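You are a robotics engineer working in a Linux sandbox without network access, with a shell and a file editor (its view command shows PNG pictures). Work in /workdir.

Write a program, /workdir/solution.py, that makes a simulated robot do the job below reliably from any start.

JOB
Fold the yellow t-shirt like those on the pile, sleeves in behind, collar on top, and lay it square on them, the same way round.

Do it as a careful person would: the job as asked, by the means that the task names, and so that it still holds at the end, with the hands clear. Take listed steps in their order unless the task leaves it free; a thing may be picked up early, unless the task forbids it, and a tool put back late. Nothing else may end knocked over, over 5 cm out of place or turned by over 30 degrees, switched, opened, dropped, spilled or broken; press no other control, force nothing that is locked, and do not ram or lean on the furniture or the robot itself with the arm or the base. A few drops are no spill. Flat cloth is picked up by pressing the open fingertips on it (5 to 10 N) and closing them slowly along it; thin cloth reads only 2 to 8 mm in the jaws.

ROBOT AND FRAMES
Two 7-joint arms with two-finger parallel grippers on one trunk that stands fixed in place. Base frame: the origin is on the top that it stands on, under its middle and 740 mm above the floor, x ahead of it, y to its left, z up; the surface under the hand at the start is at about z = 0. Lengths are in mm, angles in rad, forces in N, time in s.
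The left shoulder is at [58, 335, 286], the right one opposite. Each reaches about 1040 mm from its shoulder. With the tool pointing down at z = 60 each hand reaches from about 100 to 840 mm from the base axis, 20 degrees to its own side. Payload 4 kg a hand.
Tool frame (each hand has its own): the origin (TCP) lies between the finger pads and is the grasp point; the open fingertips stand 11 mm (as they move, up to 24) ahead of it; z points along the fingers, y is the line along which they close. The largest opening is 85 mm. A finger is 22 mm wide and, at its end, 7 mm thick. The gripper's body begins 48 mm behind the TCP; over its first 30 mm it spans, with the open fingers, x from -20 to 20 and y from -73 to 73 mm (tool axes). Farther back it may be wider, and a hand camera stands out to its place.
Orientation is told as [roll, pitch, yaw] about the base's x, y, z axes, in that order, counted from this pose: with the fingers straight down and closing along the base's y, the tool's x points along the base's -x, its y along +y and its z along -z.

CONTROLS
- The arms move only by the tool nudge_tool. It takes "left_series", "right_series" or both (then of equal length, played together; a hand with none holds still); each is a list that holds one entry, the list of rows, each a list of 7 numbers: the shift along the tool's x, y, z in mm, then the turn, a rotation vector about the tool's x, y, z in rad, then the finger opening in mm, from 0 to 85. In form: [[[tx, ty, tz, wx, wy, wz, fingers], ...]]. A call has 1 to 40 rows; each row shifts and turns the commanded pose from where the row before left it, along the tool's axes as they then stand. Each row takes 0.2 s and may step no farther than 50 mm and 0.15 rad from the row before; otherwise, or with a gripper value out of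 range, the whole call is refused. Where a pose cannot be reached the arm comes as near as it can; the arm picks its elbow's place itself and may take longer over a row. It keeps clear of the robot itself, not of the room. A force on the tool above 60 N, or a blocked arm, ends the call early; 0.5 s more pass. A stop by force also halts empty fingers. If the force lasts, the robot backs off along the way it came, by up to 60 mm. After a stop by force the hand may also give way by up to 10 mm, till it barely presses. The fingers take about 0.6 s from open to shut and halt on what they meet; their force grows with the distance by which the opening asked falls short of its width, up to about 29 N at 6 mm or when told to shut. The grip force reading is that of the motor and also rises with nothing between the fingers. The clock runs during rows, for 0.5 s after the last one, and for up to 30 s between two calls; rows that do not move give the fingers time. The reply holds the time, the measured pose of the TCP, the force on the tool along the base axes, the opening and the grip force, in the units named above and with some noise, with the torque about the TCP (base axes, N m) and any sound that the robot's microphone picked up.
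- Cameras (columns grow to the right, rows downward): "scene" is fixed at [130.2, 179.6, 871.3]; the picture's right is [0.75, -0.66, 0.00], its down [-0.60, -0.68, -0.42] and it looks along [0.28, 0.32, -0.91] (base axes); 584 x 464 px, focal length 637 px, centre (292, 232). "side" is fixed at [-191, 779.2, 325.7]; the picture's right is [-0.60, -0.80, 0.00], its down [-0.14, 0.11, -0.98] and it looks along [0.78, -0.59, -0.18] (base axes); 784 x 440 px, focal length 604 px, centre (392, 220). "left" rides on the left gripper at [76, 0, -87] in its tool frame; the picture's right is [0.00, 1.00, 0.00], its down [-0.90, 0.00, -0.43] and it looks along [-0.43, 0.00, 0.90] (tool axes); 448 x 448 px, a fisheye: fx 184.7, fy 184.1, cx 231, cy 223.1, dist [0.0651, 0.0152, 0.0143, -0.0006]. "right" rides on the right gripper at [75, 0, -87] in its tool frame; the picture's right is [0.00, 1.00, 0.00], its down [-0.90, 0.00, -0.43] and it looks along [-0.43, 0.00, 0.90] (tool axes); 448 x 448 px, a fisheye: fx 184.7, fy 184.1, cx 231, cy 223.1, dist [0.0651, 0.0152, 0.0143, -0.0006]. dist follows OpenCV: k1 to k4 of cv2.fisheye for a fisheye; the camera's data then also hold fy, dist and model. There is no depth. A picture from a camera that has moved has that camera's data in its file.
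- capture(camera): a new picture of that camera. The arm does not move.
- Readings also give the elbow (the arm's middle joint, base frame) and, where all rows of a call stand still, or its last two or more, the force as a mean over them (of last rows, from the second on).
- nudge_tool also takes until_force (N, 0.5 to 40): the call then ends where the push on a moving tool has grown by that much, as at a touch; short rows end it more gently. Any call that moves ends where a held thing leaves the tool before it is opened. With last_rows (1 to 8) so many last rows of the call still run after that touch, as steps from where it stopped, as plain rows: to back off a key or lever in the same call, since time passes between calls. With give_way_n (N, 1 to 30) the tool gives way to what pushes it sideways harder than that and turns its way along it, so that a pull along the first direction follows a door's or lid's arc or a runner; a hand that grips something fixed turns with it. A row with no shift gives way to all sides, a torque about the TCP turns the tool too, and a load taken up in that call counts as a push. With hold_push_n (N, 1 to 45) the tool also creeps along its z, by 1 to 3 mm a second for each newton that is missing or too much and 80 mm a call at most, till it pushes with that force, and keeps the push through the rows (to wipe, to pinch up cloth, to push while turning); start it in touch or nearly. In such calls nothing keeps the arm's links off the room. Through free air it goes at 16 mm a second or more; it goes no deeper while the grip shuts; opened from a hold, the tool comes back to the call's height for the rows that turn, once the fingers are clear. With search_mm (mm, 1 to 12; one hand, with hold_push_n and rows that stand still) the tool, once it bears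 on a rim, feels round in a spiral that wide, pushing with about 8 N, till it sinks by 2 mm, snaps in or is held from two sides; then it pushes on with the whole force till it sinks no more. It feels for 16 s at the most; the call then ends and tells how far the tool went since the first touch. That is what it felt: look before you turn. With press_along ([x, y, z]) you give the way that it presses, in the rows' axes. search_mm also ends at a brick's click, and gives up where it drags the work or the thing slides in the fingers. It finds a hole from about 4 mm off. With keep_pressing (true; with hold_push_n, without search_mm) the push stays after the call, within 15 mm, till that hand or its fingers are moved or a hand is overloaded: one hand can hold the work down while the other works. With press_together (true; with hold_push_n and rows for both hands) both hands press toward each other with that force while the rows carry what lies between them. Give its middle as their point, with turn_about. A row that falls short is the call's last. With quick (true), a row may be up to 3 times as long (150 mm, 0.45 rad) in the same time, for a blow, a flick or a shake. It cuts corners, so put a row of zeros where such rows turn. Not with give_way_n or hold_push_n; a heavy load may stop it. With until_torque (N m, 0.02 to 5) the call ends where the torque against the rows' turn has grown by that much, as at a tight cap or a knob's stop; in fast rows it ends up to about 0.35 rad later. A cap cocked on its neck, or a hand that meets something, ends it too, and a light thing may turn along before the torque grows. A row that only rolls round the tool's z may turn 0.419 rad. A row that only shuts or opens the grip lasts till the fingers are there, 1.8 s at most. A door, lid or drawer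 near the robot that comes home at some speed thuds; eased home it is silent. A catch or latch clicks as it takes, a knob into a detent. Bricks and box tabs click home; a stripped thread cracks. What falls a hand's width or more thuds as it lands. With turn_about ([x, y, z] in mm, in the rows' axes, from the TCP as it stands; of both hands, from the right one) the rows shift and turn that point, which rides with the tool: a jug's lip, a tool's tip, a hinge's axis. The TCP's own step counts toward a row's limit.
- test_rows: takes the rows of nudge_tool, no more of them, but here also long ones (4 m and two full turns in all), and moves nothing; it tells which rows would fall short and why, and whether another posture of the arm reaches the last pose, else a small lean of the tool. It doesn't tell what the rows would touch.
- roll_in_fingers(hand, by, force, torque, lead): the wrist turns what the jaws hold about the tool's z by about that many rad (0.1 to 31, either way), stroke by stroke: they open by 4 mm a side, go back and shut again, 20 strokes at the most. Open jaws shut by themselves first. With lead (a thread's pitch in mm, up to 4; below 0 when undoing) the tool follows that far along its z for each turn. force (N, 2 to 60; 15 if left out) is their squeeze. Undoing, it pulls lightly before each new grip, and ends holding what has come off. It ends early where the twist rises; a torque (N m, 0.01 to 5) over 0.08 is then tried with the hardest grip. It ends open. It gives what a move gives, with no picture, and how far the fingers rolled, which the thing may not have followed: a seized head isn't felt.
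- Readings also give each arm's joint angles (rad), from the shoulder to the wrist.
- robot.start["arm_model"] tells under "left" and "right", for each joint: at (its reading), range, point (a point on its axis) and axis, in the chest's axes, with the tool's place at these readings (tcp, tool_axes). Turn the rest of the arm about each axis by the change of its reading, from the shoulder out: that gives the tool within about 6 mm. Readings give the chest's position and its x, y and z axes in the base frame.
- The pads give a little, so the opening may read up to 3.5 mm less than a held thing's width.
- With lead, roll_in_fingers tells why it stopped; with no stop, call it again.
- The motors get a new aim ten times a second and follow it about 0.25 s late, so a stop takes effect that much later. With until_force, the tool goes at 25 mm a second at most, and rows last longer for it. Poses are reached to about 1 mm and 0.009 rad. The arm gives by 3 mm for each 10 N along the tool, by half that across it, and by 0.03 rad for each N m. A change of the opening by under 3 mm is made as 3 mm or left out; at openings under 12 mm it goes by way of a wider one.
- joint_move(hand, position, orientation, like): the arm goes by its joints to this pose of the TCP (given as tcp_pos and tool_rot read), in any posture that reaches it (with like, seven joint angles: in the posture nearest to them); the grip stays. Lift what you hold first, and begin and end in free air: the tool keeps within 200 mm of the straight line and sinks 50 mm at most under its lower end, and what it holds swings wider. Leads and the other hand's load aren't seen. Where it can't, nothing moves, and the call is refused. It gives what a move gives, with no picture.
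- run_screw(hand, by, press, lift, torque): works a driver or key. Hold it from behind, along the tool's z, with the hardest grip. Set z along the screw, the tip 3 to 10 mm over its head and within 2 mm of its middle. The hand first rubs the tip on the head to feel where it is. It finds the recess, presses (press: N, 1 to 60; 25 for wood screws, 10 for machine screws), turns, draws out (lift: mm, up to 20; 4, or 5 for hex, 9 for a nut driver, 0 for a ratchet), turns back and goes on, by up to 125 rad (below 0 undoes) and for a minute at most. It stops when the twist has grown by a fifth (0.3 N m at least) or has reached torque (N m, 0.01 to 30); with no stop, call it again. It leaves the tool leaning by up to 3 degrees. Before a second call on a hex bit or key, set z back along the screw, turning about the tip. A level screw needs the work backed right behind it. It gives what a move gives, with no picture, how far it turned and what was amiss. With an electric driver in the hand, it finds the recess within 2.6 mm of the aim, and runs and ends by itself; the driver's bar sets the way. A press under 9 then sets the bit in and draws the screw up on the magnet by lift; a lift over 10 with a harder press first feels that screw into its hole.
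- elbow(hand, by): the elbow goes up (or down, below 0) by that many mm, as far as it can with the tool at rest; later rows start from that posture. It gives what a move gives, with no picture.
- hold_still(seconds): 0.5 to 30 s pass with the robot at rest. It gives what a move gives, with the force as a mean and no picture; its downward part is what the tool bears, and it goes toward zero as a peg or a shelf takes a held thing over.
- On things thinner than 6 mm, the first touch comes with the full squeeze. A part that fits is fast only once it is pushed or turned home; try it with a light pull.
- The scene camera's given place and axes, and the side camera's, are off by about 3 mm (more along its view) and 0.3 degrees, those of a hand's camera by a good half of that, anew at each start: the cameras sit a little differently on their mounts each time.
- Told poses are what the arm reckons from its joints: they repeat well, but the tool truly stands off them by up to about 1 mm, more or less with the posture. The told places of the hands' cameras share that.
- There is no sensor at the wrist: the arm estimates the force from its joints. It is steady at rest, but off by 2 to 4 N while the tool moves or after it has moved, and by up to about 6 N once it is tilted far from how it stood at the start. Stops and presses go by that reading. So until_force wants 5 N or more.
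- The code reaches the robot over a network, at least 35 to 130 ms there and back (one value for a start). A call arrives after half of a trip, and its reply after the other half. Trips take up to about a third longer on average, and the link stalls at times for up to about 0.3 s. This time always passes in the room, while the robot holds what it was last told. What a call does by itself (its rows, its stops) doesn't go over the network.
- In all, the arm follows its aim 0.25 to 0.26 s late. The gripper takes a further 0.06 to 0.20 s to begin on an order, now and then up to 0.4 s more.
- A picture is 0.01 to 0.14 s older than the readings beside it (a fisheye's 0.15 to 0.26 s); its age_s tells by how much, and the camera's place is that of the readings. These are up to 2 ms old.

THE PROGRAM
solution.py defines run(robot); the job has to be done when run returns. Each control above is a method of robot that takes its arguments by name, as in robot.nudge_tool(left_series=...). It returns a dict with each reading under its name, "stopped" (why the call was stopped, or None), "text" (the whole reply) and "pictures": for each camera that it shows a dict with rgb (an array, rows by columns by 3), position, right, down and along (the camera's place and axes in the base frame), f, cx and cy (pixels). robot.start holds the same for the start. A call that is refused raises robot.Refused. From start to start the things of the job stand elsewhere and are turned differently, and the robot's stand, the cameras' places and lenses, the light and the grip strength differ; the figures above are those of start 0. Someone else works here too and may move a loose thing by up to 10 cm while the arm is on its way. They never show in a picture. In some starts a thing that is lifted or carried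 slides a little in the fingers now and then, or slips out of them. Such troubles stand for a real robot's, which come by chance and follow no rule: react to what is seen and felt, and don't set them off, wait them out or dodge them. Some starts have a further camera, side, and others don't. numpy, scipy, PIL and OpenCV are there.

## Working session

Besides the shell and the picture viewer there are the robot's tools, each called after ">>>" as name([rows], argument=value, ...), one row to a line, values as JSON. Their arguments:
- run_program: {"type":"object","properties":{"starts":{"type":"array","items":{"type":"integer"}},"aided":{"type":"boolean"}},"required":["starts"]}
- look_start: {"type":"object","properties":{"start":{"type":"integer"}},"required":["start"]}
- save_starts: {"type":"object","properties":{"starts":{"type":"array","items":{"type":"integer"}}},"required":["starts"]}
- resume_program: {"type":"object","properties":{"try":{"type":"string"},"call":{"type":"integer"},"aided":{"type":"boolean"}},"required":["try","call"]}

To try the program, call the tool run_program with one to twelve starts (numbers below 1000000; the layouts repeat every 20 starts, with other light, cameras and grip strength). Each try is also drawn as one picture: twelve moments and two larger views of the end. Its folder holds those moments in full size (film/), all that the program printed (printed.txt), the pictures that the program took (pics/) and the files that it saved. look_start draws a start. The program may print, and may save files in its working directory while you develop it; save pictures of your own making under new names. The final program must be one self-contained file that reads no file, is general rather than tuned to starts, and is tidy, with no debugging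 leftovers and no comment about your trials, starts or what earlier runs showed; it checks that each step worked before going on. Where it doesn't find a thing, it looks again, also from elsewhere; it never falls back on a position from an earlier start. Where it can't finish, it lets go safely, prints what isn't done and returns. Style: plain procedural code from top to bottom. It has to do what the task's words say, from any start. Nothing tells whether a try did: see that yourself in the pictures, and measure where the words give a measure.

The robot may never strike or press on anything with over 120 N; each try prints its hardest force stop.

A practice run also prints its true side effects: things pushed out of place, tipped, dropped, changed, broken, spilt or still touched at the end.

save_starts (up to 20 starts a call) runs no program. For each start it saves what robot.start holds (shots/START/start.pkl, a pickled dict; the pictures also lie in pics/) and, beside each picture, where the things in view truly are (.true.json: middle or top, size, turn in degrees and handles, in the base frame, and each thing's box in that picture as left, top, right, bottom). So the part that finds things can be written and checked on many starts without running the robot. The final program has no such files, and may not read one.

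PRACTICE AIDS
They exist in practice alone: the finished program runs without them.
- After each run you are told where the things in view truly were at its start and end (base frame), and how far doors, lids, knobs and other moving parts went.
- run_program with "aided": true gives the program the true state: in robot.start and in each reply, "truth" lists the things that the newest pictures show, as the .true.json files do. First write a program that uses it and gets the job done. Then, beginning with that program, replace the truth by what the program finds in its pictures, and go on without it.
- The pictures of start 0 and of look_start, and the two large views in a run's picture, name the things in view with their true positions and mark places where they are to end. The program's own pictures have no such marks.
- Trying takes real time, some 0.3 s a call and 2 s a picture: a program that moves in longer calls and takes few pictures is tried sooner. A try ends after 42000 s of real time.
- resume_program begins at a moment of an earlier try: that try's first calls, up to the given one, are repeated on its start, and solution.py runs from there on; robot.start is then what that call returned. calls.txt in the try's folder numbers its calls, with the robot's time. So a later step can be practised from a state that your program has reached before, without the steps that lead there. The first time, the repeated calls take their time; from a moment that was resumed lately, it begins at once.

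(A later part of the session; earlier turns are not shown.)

View /workdir/pics/e26.png

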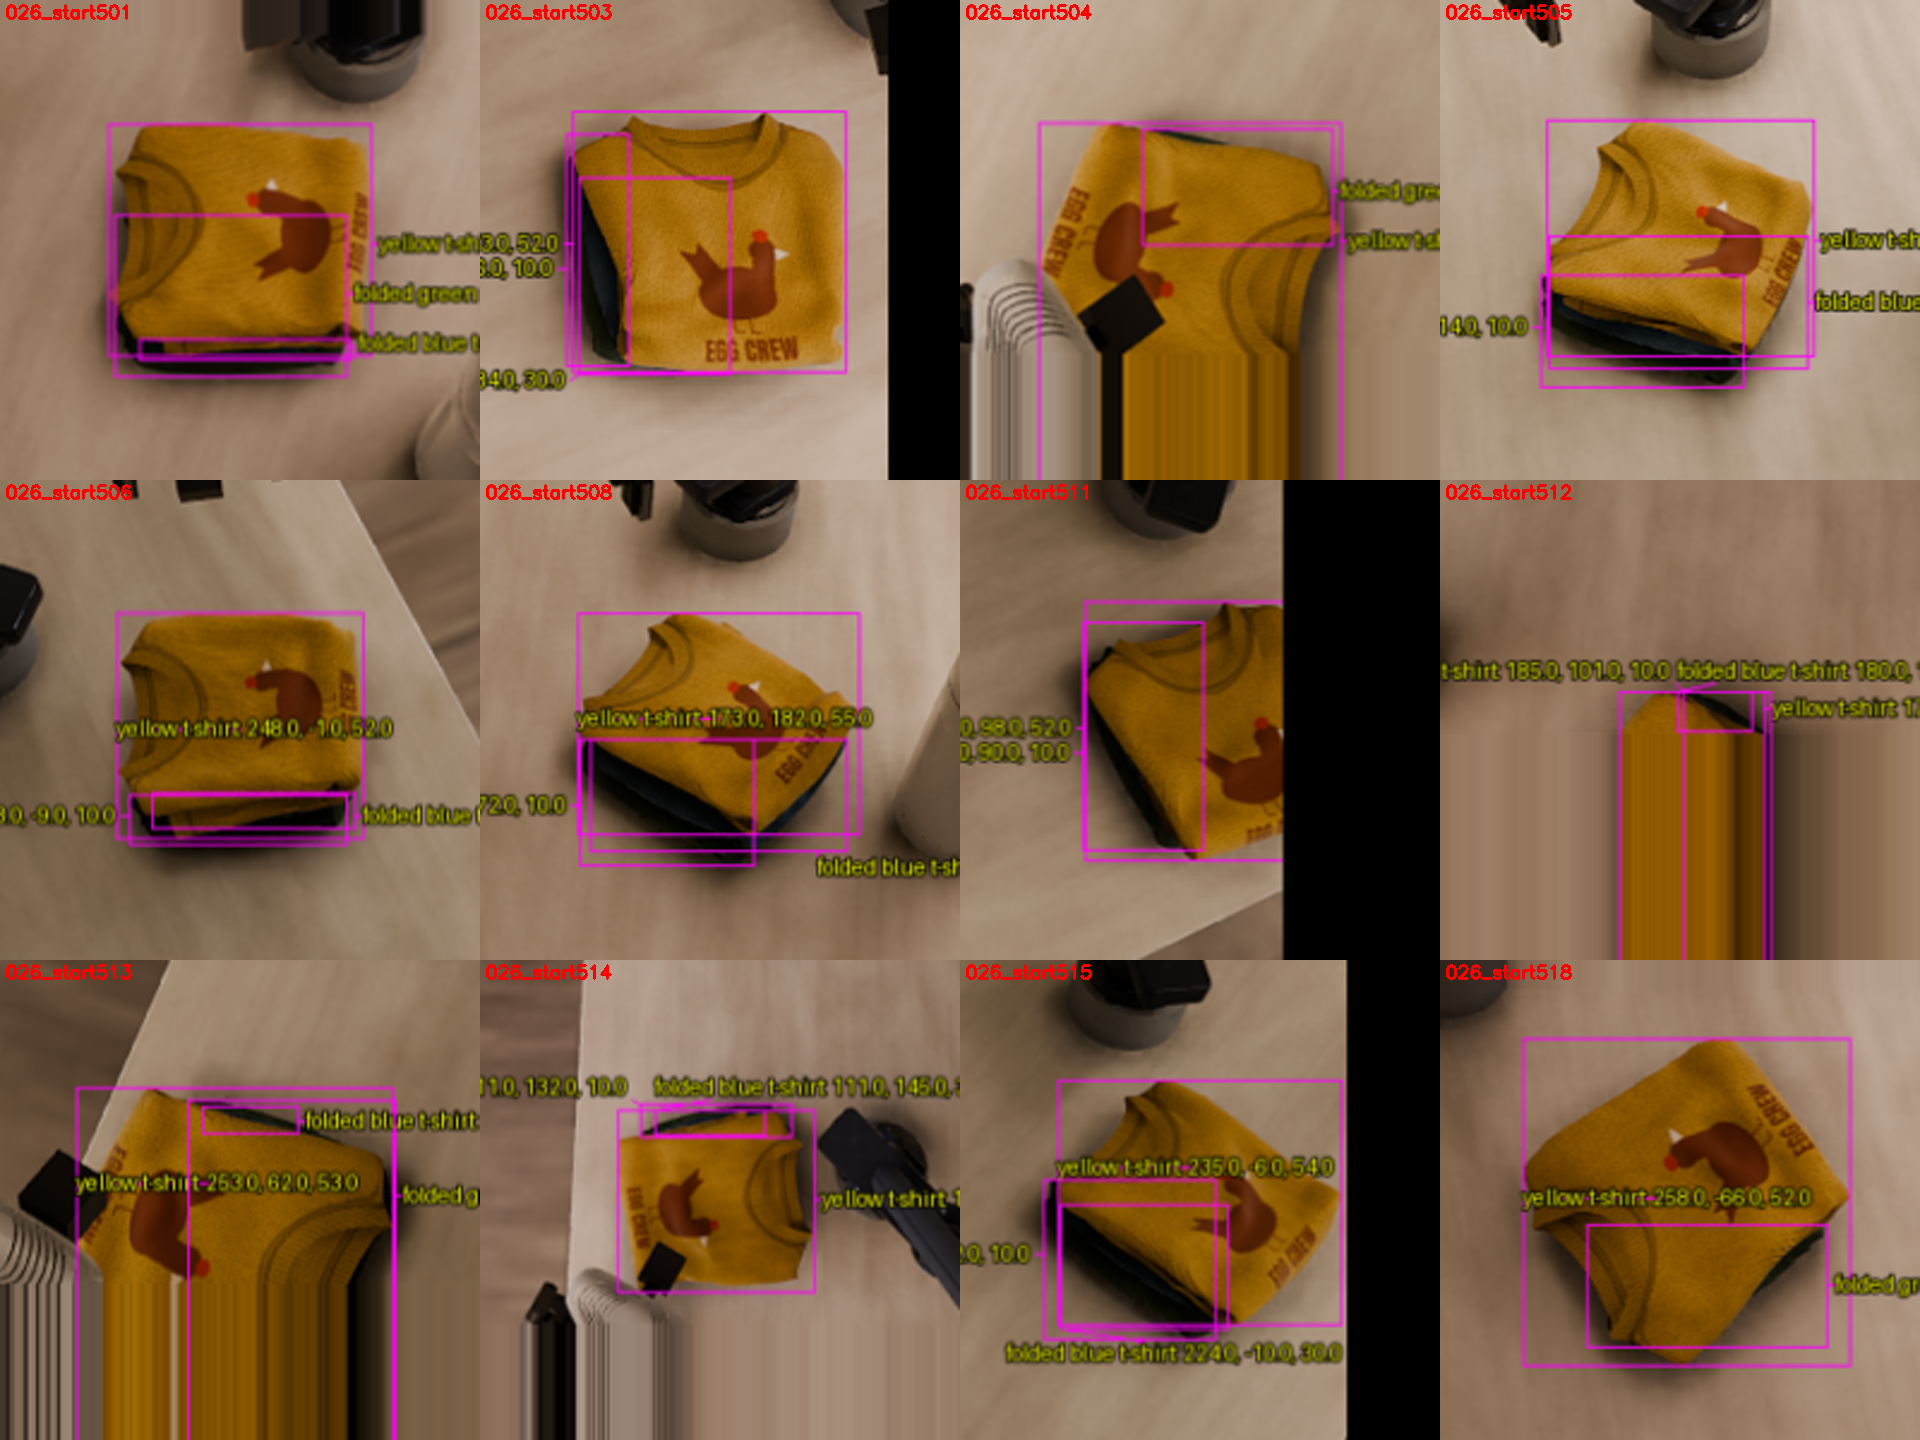

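>>> run_program(starts=[500,502,507,509,510,516,517,519,538,523,532,558])

```text
start 500: the program ran to its end; ended at 177 s after 90 calls; force stops 0; side effects: none; picture: runs/027_start500/film.png
truly, at the start (base frame, mm): yellow t-shirt middle [484.0, 409.0, 2.0], its own corners (two of the hem, then the upper outer ends) [[426.0, 627.0, 2.0], [258.0, 417.0, 4.0], [422.0, 191.0, 3.0], [683.0, 517.0, 3.0]], the middle of its top edge [610.0, 308.0, 2.0], 100% lying open; folded blue t-shirt middle [147.0, 190.0, 30.0], turned -140.0 degrees; folded green t-shirt middle [152.0, 183.0, 10.0], turned -143.0 degrees
truly, at the end (base frame, mm): yellow t-shirt middle [140.0, 194.0, 53.0], its own corners (two of the hem, then the upper outer ends) [[222.0, 178.0, 45.0], [165.0, 118.0, 48.0], [183.0, 185.0, 45.0], [124.0, 141.0, 56.0]], the middle of its top edge [195.0, 119.0, 42.0], 29% lying open; folded blue t-shirt middle [147.0, 190.0, 30.0], turned -140.0 degrees; folded green t-shirt middle [152.0, 183.0, 10.0], turned -143.0 degrees
The t-shirt lies folded on the pile; its edges are within 5 mm of the pile's.

start 502: the program ran to its end; ended at 164 s after 91 calls; force stops 0; side effects: none; picture: runs/027_start502/film.png
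truly, at the start (base frame, mm): yellow t-shirt middle [367.0, 437.0, 2.0], its own corners (two of the hem, then the upper outer ends) [[364.0, 663.0, 2.0], [150.0, 501.0, 4.0], [254.0, 241.0, 3.0], [587.0, 493.0, 3.0]], the middle of its top edge [464.0, 309.0, 2.0], 100% lying open; folded blue t-shirt middle [160.0, 120.0, 30.0], turned -112.0 degrees; folded green t-shirt middle [172.0, 124.0, 10.0], turned -114.0 degrees
truly, at the end (base frame, mm): yellow t-shirt middle [149.0, 116.0, 51.0], its own corners (two of the hem, then the upper outer ends) [[234.0, 140.0, 50.0], [209.0, 55.0, 49.0], [203.0, 126.0, 45.0], [178.0, 82.0, 52.0]], the middle of its top edge [233.0, 83.0, 42.0], 31% lying open; folded blue t-shirt middle [159.0, 120.0, 30.0], turned -112.0 degrees; folded green t-shirt middle [172.0, 124.0, 10.0], turned -114.0 degrees
The t-shirt lies folded on the pile; its edges are within 13 mm of the pile's.

start 507: the program ran to its end; ended at 162 s after 89 calls; force stops 0; side effects: none; picture: runs/027_start507/film.png
truly, at the start (base frame, mm): yellow t-shirt middle [390.0, 462.0, 2.0], its own corners (two of the hem, then the upper outer ends) [[324.0, 679.0, 2.0], [164.0, 463.0, 4.0], [335.0, 242.0, 3.0], [585.0, 578.0, 3.0]], the middle of its top edge [519.0, 366.0, 2.0], 100% lying open; folded blue t-shirt middle [137.0, 107.0, 30.0], turned -136.0 degrees; folded green t-shirt middle [144.0, 102.0, 10.0], turned -138.0 degrees
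truly, at the end (base frame, mm): yellow t-shirt middle [124.0, 110.0, 53.0], its own corners (two of the hem, then the upper outer ends) [[212.0, 93.0, 52.0], [161.0, 45.0, 49.0], [170.0, 98.0, 46.0], [135.0, 68.0, 57.0]], the middle of its top edge [175.0, 39.0, 42.0], 29% lying open; folded blue t-shirt middle [137.0, 107.0, 30.0], turned -136.0 degrees; folded green t-shirt middle [144.0, 102.0, 10.0], turned -138.0 degrees
The t-shirt lies folded on the pile; its edges are within 8 mm of the pile's.

start 509: the program ran to its end; ended at 164 s after 90 calls; force stops 0; side effects: none; picture: runs/027_start509/film.png
truly, at the start (base frame, mm): yellow t-shirt middle [396.0, 449.0, 2.0], its own corners (two of the hem, then the upper outer ends) [[309.0, 658.0, 2.0], [170.0, 427.0, 4.0], [363.0, 224.0, 3.0], [578.0, 583.0, 3.0]], the middle of its top edge [534.0, 366.0, 2.0], 100% lying open; folded blue t-shirt middle [141.0, 140.0, 30.0], turned -130.0 degrees; folded green t-shirt middle [152.0, 138.0, 10.0], turned -133.0 degrees
truly, at the end (base frame, mm): yellow t-shirt middle [135.0, 145.0, 53.0], its own corners (two of the hem, then the upper outer ends) [[238.0, 164.0, 45.0], [171.0, 78.0, 51.0], [185.0, 134.0, 46.0], [163.0, 105.0, 52.0]], the middle of its top edge [200.0, 82.0, 42.0], 30% lying open; folded blue t-shirt middle [141.0, 140.0, 30.0], turned -130.0 degrees; folded green t-shirt middle [152.0, 138.0, 10.0], turned -133.0 degrees
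The t-shirt lies folded on the pile; its edges are within 13 mm of the pile's.

start 510: the program ran to its end; ended at 167 s after 89 calls; force stops 0; side effects: none; picture: runs/027_start510/film.png
truly, at the start (base frame, mm): yellow t-shirt middle [398.0, 374.0, 2.0], its own corners (two of the hem, then the upper outer ends) [[434.0, 597.0, 2.0], [195.0, 473.0, 4.0], [253.0, 199.0, 3.0], [624.0, 392.0, 3.0]], the middle of its top edge [473.0, 231.0, 2.0], 100% lying open; folded blue t-shirt middle [108.0, 130.0, 30.0], turned -142.0 degrees; folded green t-shirt middle [112.0, 122.0, 10.0], turned -144.0 degrees
truly, at the end (base frame, mm): yellow t-shirt middle [102.0, 142.0, 54.0], its own corners (two of the hem, then the upper outer ends) [[167.0, 105.0, 52.0], [126.0, 61.0, 46.0], [150.0, 145.0, 49.0], [89.0, 98.0, 54.0]], the middle of its top edge [154.0, 69.0, 43.0], 27% lying open; folded blue t-shirt middle [108.0, 130.0, 30.0], turned -142.0 degrees; folded green t-shirt middle [112.0, 122.0, 10.0], turned -144.0 degrees
The t-shirt lies folded on the pile; its edges are within 4 mm of the pile's.

start 516: the program ran to its end; ended at 178 s after 90 calls; force stops 0; side effects: none; picture: runs/027_start516/film.png
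truly, at the start (base frame, mm): yellow t-shirt middle [353.0, 476.0, 2.0], its own corners (two of the hem, then the upper outer ends) [[313.0, 699.0, 2.0], [128.0, 503.0, 4.0], [273.0, 264.0, 3.0], [560.0, 568.0, 3.0]], the middle of its top edge [470.0, 366.0, 2.0], 100% lying open; folded blue t-shirt middle [141.0, 123.0, 30.0], turned -116.0 degrees; folded green t-shirt middle [154.0, 127.0, 10.0], turned -119.0 degrees
truly, at the end (base frame, mm): yellow t-shirt middle [131.0, 126.0, 54.0], its own corners (two of the hem, then the upper outer ends) [[215.0, 132.0, 51.0], [184.0, 72.0, 46.0], [179.0, 113.0, 45.0], [141.0, 80.0, 55.0]], the middle of its top edge [216.0, 89.0, 42.0], 29% lying open; folded blue t-shirt middle [141.0, 123.0, 30.0], turned -116.0 degrees; folded green t-shirt middle [154.0, 127.0, 10.0], turned -119.0 degrees
The t-shirt lies folded on the pile; its edges are within 4 mm of the pile's.

start 517: the program ran to its end; ended at 162 s after 90 calls; force stops 0; side effects: none; picture: runs/027_start517/film.png
truly, at the start (base frame, mm): yellow t-shirt middle [411.0, 402.0, 2.0], its own corners (two of the hem, then the upper outer ends) [[401.0, 628.0, 2.0], [192.0, 458.0, 4.0], [304.0, 202.0, 3.0], [629.0, 465.0, 3.0]], the middle of its top edge [512.0, 277.0, 2.0], 100% lying open; folded blue t-shirt middle [184.0, 82.0, 30.0], turned -99.0 degrees; folded green t-shirt middle [190.0, 85.0, 10.0], turned -102.0 degrees
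truly, at the end (base frame, mm): yellow t-shirt middle [175.0, 77.0, 52.0], its own corners (two of the hem, then the upper outer ends) [[254.0, 113.0, 52.0], [242.0, 19.0, 45.0], [229.0, 96.0, 51.0], [210.0, 45.0, 51.0]], the middle of its top edge [265.0, 60.0, 42.0], 31% lying open; folded blue t-shirt middle [183.0, 82.0, 30.0], turned -99.0 degrees; folded green t-shirt middle [190.0, 85.0, 10.0], turned -102.0 degrees
The t-shirt lies folded on the pile; its edges are within 16 mm of the pile's.

start 519: the program ran to its end; ended at 173 s after 91 calls; force stops 0; side effects: none; picture: runs/027_start519/film.png
truly, at the start (base frame, mm): yellow t-shirt middle [432.0, 446.0, 2.0], its own corners (two of the hem, then the upper outer ends) [[391.0, 669.0, 2.0], [207.0, 473.0, 4.0], [353.0, 234.0, 3.0], [639.0, 539.0, 3.0]], the middle of its top edge [549.0, 336.0, 2.0], 100% lying open; folded blue t-shirt middle [199.0, 165.0, 30.0], turned -119.0 degrees; folded green t-shirt middle [213.0, 168.0, 10.0], turned -122.0 degrees
truly, at the end (base frame, mm): yellow t-shirt middle [191.0, 162.0, 54.0], its own corners (two of the hem, then the upper outer ends) [[277.0, 169.0, 48.0], [228.0, 97.0, 47.0], [239.0, 155.0, 45.0], [195.0, 113.0, 57.0]], the middle of its top edge [269.0, 108.0, 41.0], 28% lying open; folded blue t-shirt middle [199.0, 165.0, 30.0], turned -119.0 degrees; folded green t-shirt middle [213.0, 168.0, 10.0], turned -122.0 degrees
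The t-shirt lies folded on the pile; its edges are within 14 mm of the pile's.

start 538: the program ran to its end; ended at 159 s after 88 calls; force stops 0; side effects: none; picture: runs/027_start538/film.png
truly, at the start (base frame, mm): yellow t-shirt middle [555.0, -351.0, 2.0], its own corners (two of the hem, then the upper outer ends) [[780.0, -320.0, 2.0], [592.0, -128.0, 4.0], [347.0, -263.0, 3.0], [639.0, -562.0, 3.0]], the middle of its top edge [440.0, -463.0, 2.0], 100% lying open; folded blue t-shirt middle [249.0, -65.0, 30.0], turned 157.0 degrees; folded green t-shirt middle [253.0, -78.0, 10.0], turned 154.0 degrees
truly, at the end (base frame, mm): yellow t-shirt middle [252.0, -64.0, 53.0], its own corners (two of the hem, then the upper outer ends) [[267.0, -148.0, 51.0], [199.0, -127.0, 47.0], [251.0, -112.0, 47.0], [214.0, -88.0, 53.0]], the middle of its top edge [228.0, -147.0, 43.0], 28% lying open; folded blue t-shirt middle [249.0, -66.0, 30.0], turned 157.0 degrees; folded green t-shirt middle [253.0, -79.0, 10.0], turned 154.0 degrees
The t-shirt lies folded on the pile; its edges are within 10 mm of the pile's.

start 523: the program ran to its end; ended at 151 s after 90 calls; force stops 0; side effects: none; picture: runs/027_start523/film.png
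truly, at the start (base frame, mm): yellow t-shirt middle [495.0, -416.0, 2.0], its own corners (two of the hem, then the upper outer ends) [[717.0, -375.0, 2.0], [520.0, -191.0, 4.0], [282.0, -338.0, 3.0], [588.0, -623.0, 3.0]], the middle of its top edge [385.0, -534.0, 2.0], 100% lying open; folded blue t-shirt middle [269.0, -84.0, 30.0], turned 113.0 degrees; folded green t-shirt middle [260.0, -87.0, 10.0], turned 110.0 degrees
truly, at the end (base frame, mm): yellow t-shirt middle [275.0, -83.0, 54.0], its own corners (two of the hem, then the upper outer ends) [[222.0, -150.0, 49.0], [198.0, -84.0, 50.0], [245.0, -128.0, 50.0], [226.0, -85.0, 57.0]], the middle of its top edge [196.0, -121.0, 42.0], 28% lying open; folded blue t-shirt middle [269.0, -84.0, 30.0], turned 113.0 degrees; folded green t-shirt middle [260.0, -87.0, 10.0], turned 110.0 degrees
The t-shirt lies folded on the pile; its edges are within 5 mm of the pile's.

start 532: the program ran to its end; ended at 165 s after 91 calls; force stops 0; side effects: none; picture: runs/027_start532/film.png
truly, at the start (base frame, mm): yellow t-shirt middle [405.0, 433.0, 2.0], its own corners (two of the hem, then the upper outer ends) [[412.0, 659.0, 2.0], [191.0, 505.0, 4.0], [283.0, 241.0, 3.0], [627.0, 480.0, 3.0]], the middle of its top edge [497.0, 300.0, 2.0], 100% lying open; folded blue t-shirt middle [180.0, 107.0, 30.0], turned -166.0 degrees; folded green t-shirt middle [185.0, 101.0, 10.0], turned -169.0 degrees
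truly, at the end (base frame, mm): yellow t-shirt middle [175.0, 115.0, 53.0], its own corners (two of the hem, then the upper outer ends) [[247.0, 53.0, 48.0], [151.0, 32.0, 51.0], [187.0, 76.0, 45.0], [160.0, 73.0, 54.0]], the middle of its top edge [203.0, 32.0, 42.0], 29% lying open; folded blue t-shirt middle [180.0, 107.0, 30.0], turned -166.0 degrees; folded green t-shirt middle [185.0, 101.0, 10.0], turned -169.0 degrees
The t-shirt lies folded on the pile; its edges are within 5 mm of the pile's.

start 558: the program ran to its end; ended at 156 s after 88 calls; force stops 0; side effects: none; picture: runs/027_start558/film.png
truly, at the start (base frame, mm): yellow t-shirt middle [555.0, -351.0, 2.0], its own corners (two of the hem, then the upper outer ends) [[780.0, -320.0, 2.0], [592.0, -128.0, 4.0], [347.0, -263.0, 3.0], [639.0, -562.0, 3.0]], the middle of its top edge [440.0, -463.0, 2.0], 100% lying open; folded blue t-shirt middle [249.0, -65.0, 30.0], turned 157.0 degrees; folded green t-shirt middle [253.0, -78.0, 10.0], turned 154.0 degrees
truly, at the end (base frame, mm): yellow t-shirt middle [249.0, -62.0, 51.0], its own corners (two of the hem, then the upper outer ends) [[265.0, -141.0, 52.0], [200.0, -121.0, 50.0], [253.0, -126.0, 47.0], [218.0, -93.0, 53.0]], the middle of its top edge [213.0, -143.0, 42.0], 30% lying open; folded blue t-shirt middle [249.0, -65.0, 30.0], turned 157.0 degrees; folded green t-shirt middle [253.0, -78.0, 10.0], turned 154.0 degrees
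The t-shirt lies folded on the pile; its edges are within 8 mm of the pile's.
```

```bash
cd /workdir; md5sum solution.py; python dev/final.py f27.png $(ls runs | grep '^027_'); python dev/stick.py 027
```

```text
91d0f013463930ee3c862893a9bcc1bc  solution.py
027_start500 L+8 R-0 T+7 B+7  171x192 f0.84 a-1
027_start502 L-0 R+14 T+3 B+4  177x185 f0.86 a3
027_start507 L-3 R+9 T-6 B+8  169x180 f0.87 a-0
027_start509 L+20 R-1 T+0 B+4  182x182 f0.86 a1
027_start510 L+2 R-5 T-5 B+5  160x178 f0.89 a-1
027_start516 L+4 R-4 T+2 B+5  163x185 f0.89 a3
027_start517 L+3 R+14 T+3 B+3  180x185 f0.86 a-1
027_start519 L-10 R+3 T+9 B-2  156x185 f0.89 a-4
027_start523 L+7 R-3 T+7 B-1  167x184 f0.88 a3
027_start532 L+5 R+4 T+1 B+2  172x181 f0.86 a4
027_start538 L+11 R-9 T+8 B-4  165x182 f0.84 a5
027_start558 L+9 R+9 T+13 B-5  181x186 f0.83 a3
027_start500 A stick L 12.2 (y  46) R  5.0 (y  58) median L 76 R 76  L prof [74 73 75 80 85 88] R [71 73 73 77 80 80]
027_start502 A stick L  7.1 (y  51) R  4.2 (y  57) median L 74 R 91  L prof [66 67 72 75 79 81] R [84 85 88 91 93 95]
027_start507 A stick L  5.8 (y  33) R  5.0 (y  24) median L 72 R 85  L prof [66 66 70 73 77 74] R [79 78 83 87 90 89]
027_start509 A stick L 12.6 (y  52) R  3.8 (y  43) median L 88 R 77  L prof [ 80  80  84  90  95 100] R [76 75 76 78 79 80]
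027_start510 A stick L  3.7 (y  35) R  4.3 (y  50) median L 79 R 72  L prof [77 76 77 80 82 81] R [64 68 70 74 75 76]
027_start516 A stick L  5.7 (y  51) R  1.3 (y  12) median L 79 R 76  L prof [74 74 76 81 84 85] R [72 74 76 76 76 74]
027_start517 A stick L  8.1 (y  61) R  9.0 (y  43) median L 76 R 86  L prof [75 74 73 76 80 83] R [78 82 85 88 94 95]
027_start519 A stick L  1.2 (y  57) R  5.5 (y  42) median L 70 R 78  L prof [66 70 70 69 70 71] R [72 72 77 79 83 83]
027_start523 B stick L  4.5 (y  48) R  1.6 (y  27) median L 84 R 76  L prof [71 75 80 85 87 88] R [76 75 76 77 78 77]
027_start532 A stick L  6.1 (y  44) R  3.3 (y -64) median L 80 R 81  L prof [70 72 76 82 85 86] R [83 83 81 80 82 80]
027_start538 B stick L 10.8 (y  57) R  1.3 (y  69) median L 81 R 70  L prof [68 71 76 83 88 92] R [71 71 68 69 71 71]
027_start558 B stick L  8.5 (y  54) R  9.6 (y  75) median L 82 R 80  L prof [70 75 78 83 87 89] R [76 74 78 81 85 88]
[ 7.2  4.5 78.4 79.1 85.6 83.6] [3.3 2.6 4.9 5.8 7.1 7.3] over 15: 0 over 12: 2 of 12
```

View /workdir/pics/f27.png

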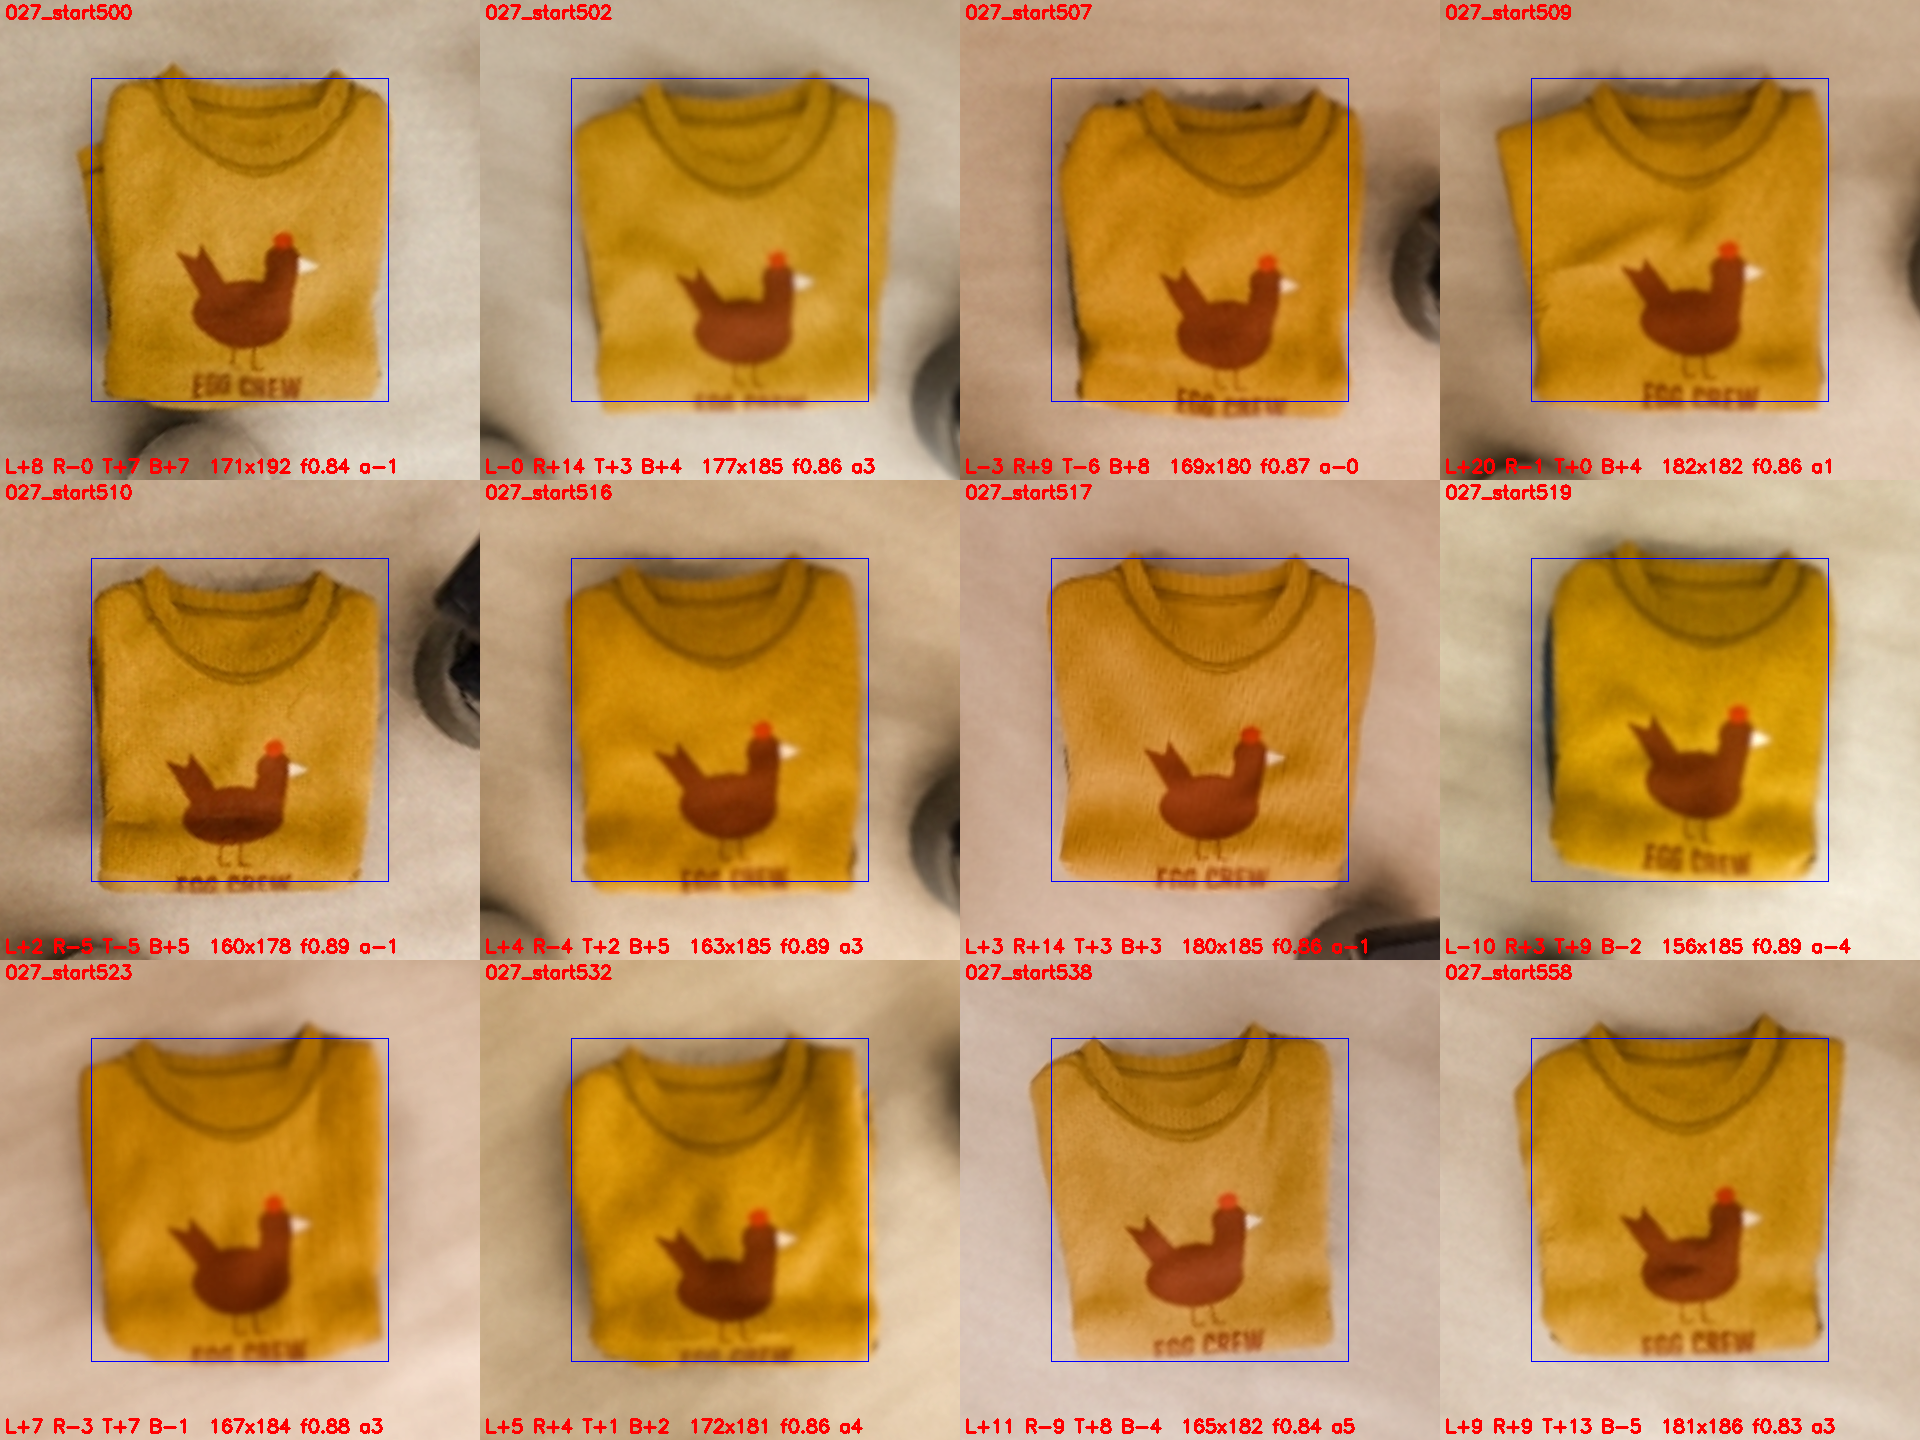

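```bash
cd /workdir; md5sum solution.py runs/026_start503/solution.py runs/027_start558/solution.py; python -m py_compile solution.py && echo compiles; awk 'length>120' solution.py | wc -l; grep -nE 'open\(|truth|import |print\(|pickle|imwrite' solution.py; for r in 026_start503 027_start523; do echo $r; awk '{printf "%s:%s:%s ", $1, $2, substr($4,1,4)}' runs/$r/calls.txt; echo; done
```

```text
91d0f013463930ee3c862893a9bcc1bc  solution.py
91d0f013463930ee3c862893a9bcc1bc  runs/026_start503/solution.py
91d0f013463930ee3c862893a9bcc1bc  runs/027_start558/solution.py
compiles
0
7:import itertools
9:import cv2
10:import numpy as np
11:from scipy import ndimage
12:from scipy.optimize import least_squares
13:from scipy.spatial import ConvexHull, cKDTree
14:from scipy.spatial.transform import Rotation
792:    print("The t-shirt lies folded on the pile; its edges are within %.0f mm of the pile's." % np.abs(edges).max())
801:        print("Not done:", reason)
026_start503
1:0.1:capt 2:0.4:capt 3:0.5:capt 4:0.9:capt 5:1.0:capt 6:1.1:capt 7:5.0:nudg 8:6.1:hold 9:6.2:capt 10:7.7:nudg 11:8.8:hold 12:8.9:capt 13:9.7:nudg 14:10.8:hold 15:10.9:capt 16:12.4:nudg 17:26.4:join 18:31.4:nudg 19:32.5:hold 20:32.7:capt 21:35.4:nudg 22:38.0:nudg 23:39.1:nudg 24:41.0:nudg 25:42.1:hold 26:42.2:capt 27:49.4:nudg 28:52.4:nudg 29:53.4:nudg 30:53.5:capt 31:53.6:capt 32:53.8:capt 33:54.8:nudg 34:63.6:nudg 35:64.8:nudg 36:65.6:nudg 37:67.8:nudg 38:71.2:nudg 39:73.8:nudg 40:76.9:nudg 41:79.5:nudg 42:80.7:hold 43:80.8:capt 44:86.5:nudg 45:89.2:nudg 46:90.2:nudg 47:90.3:capt 48:90.4:capt 49:90.5:capt 50:91.5:nudg 51:101.0:nudg 52:102.2:nudg 53:103.1:nudg 54:105.3:nudg 55:108.1:nudg 56:110.7:nudg 57:113.6:nudg 58:116.2:nudg 59:117.5:hold 60:117.5:capt 61:120.8:nudg 62:122.2:nudg 63:123.2:hold 64:123.3:capt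 65:133.1:nudg 66:135.8:nudg 67:138.5:nudg 68:140.3:nudg 69:140.4:capt 70:140.5:capt 71:140.6:capt 72:143.0:nudg 73:145.4:nudg 74:147.4:nudg 75:148.5:hold 76:148.6:capt 77:156.9:nudg 78:159.2:nudg 79:160.2:nudg 80:161.4:nudg 81:171.9:nudg 82:172.9:nudg 83:173.7:nudg 84:179.0:nudg 85:183.0:nudg 86:183.1:capt 87:183.3:capt 88:183.4:capt 89:186.0:nudg 90:187.2:nudg 91:191.0:nudg 92:192.8:nudg 93:194.0:nudg 94:195.1:hold 95:195.2:capt 96:195.4:capt 97:195.6:capt 98:195.7:capt 
027_start523
1:0.1:capt 2:0.2:capt 3:0.3:capt 4:0.6:capt 5:0.7:capt 6:0.8:capt 7:4.7:nudg 8:5.8:hold 9:5.9:capt 10:8.1:nudg 11:9.2:hold 12:9.2:capt 13:10.8:nudg 14:11.9:hold 15:12.0:capt 16:13.6:nudg 17:18.6:nudg 18:19.8:hold 19:19.9:capt 20:23.1:nudg 21:25.9:nudg 22:26.9:nudg 23:29.6:nudg 24:30.8:hold 25:30.9:capt 26:37.8:nudg 27:41.1:nudg 28:42.1:nudg 29:42.3:capt 30:42.4:capt 31:42.5:capt 32:43.5:nudg 33:48.3:nudg 34:49.5:nudg 35:50.3:nudg 36:52.4:nudg 37:55.6:nudg 38:58.4:nudg 39:61.6:nudg 40:64.0:join 41:66.5:nudg 42:67.6:hold 43:67.7:capt 44:72.8:nudg 45:75.6:nudg 46:76.6:nudg 47:76.7:capt 48:76.8:capt 49:76.9:capt 50:78.1:nudg 51:82.3:nudg 52:83.6:nudg 53:84.4:nudg 54:86.6:nudg 55:89.4:nudg 56:92.1:nudg 57:95.0:nudg 58:97.2:nudg 59:98.3:hold 60:98.5:capt 61:101.9:nudg 62:103.4:nudg 63:104.5:hold 64:104.6:capt 65:115.1:nudg 66:118.5:nudg 67:120.7:nudg 68:122.4:nudg 69:122.5:capt 70:122.6:capt 71:122.8:capt 72:123.8:nudg 73:128.2:nudg 74:129.2:nudg 75:130.0:nudg 76:134.6:nudg 77:138.6:nudg 78:138.7:capt 79:138.8:capt 80:138.9:capt 81:141.6:nudg 82:142.8:nudg 83:145.8:nudg 84:147.6:nudg 85:149.0:nudg 86:150.1:hold 87:150.2:capt 88:150.4:capt 89:150.5:capt 90:150.6:capt 
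```

View /workdir/runs/026_start503/film.png

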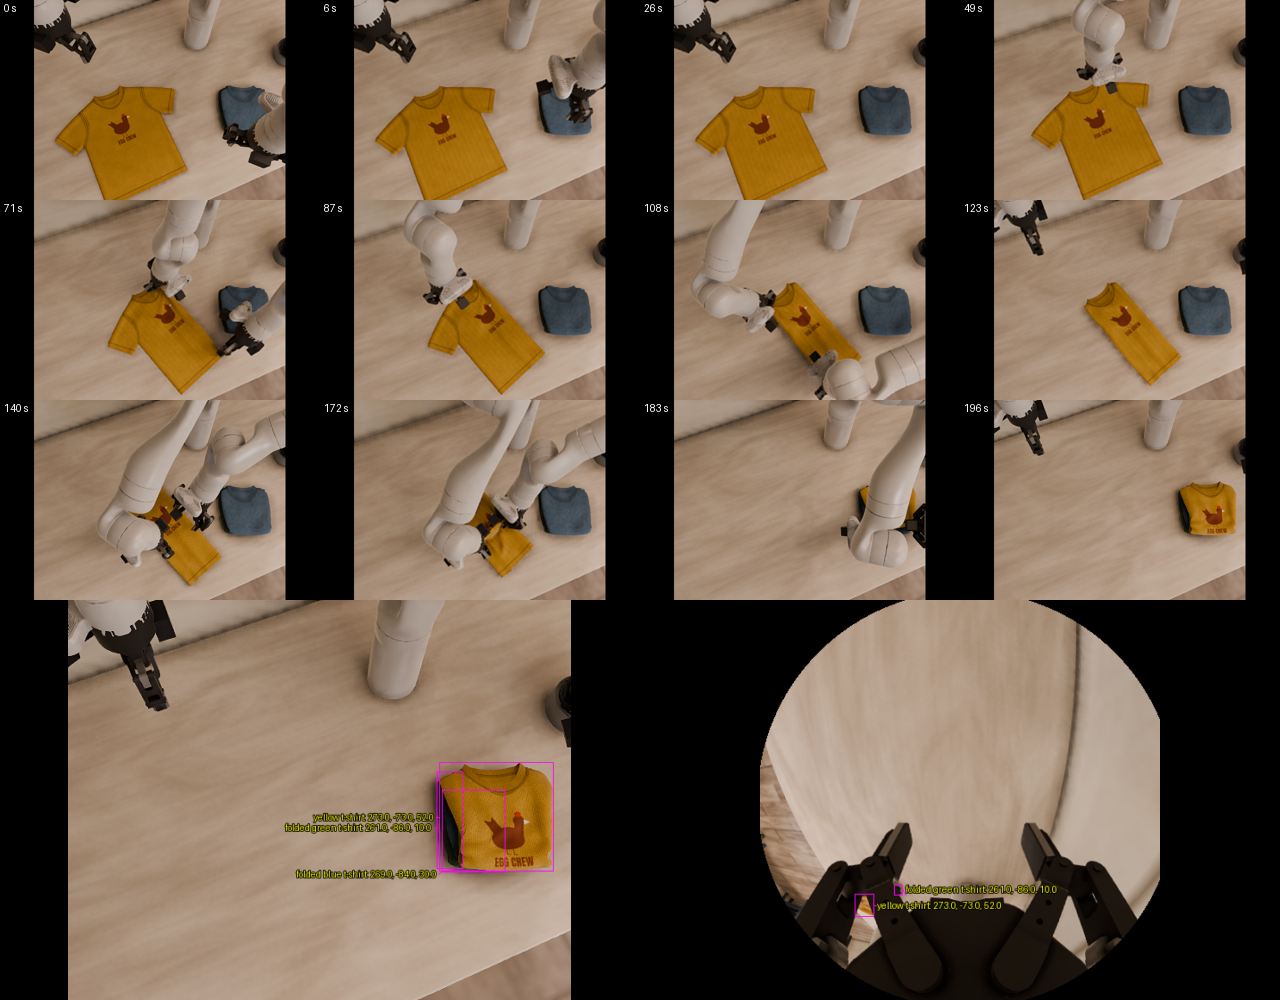

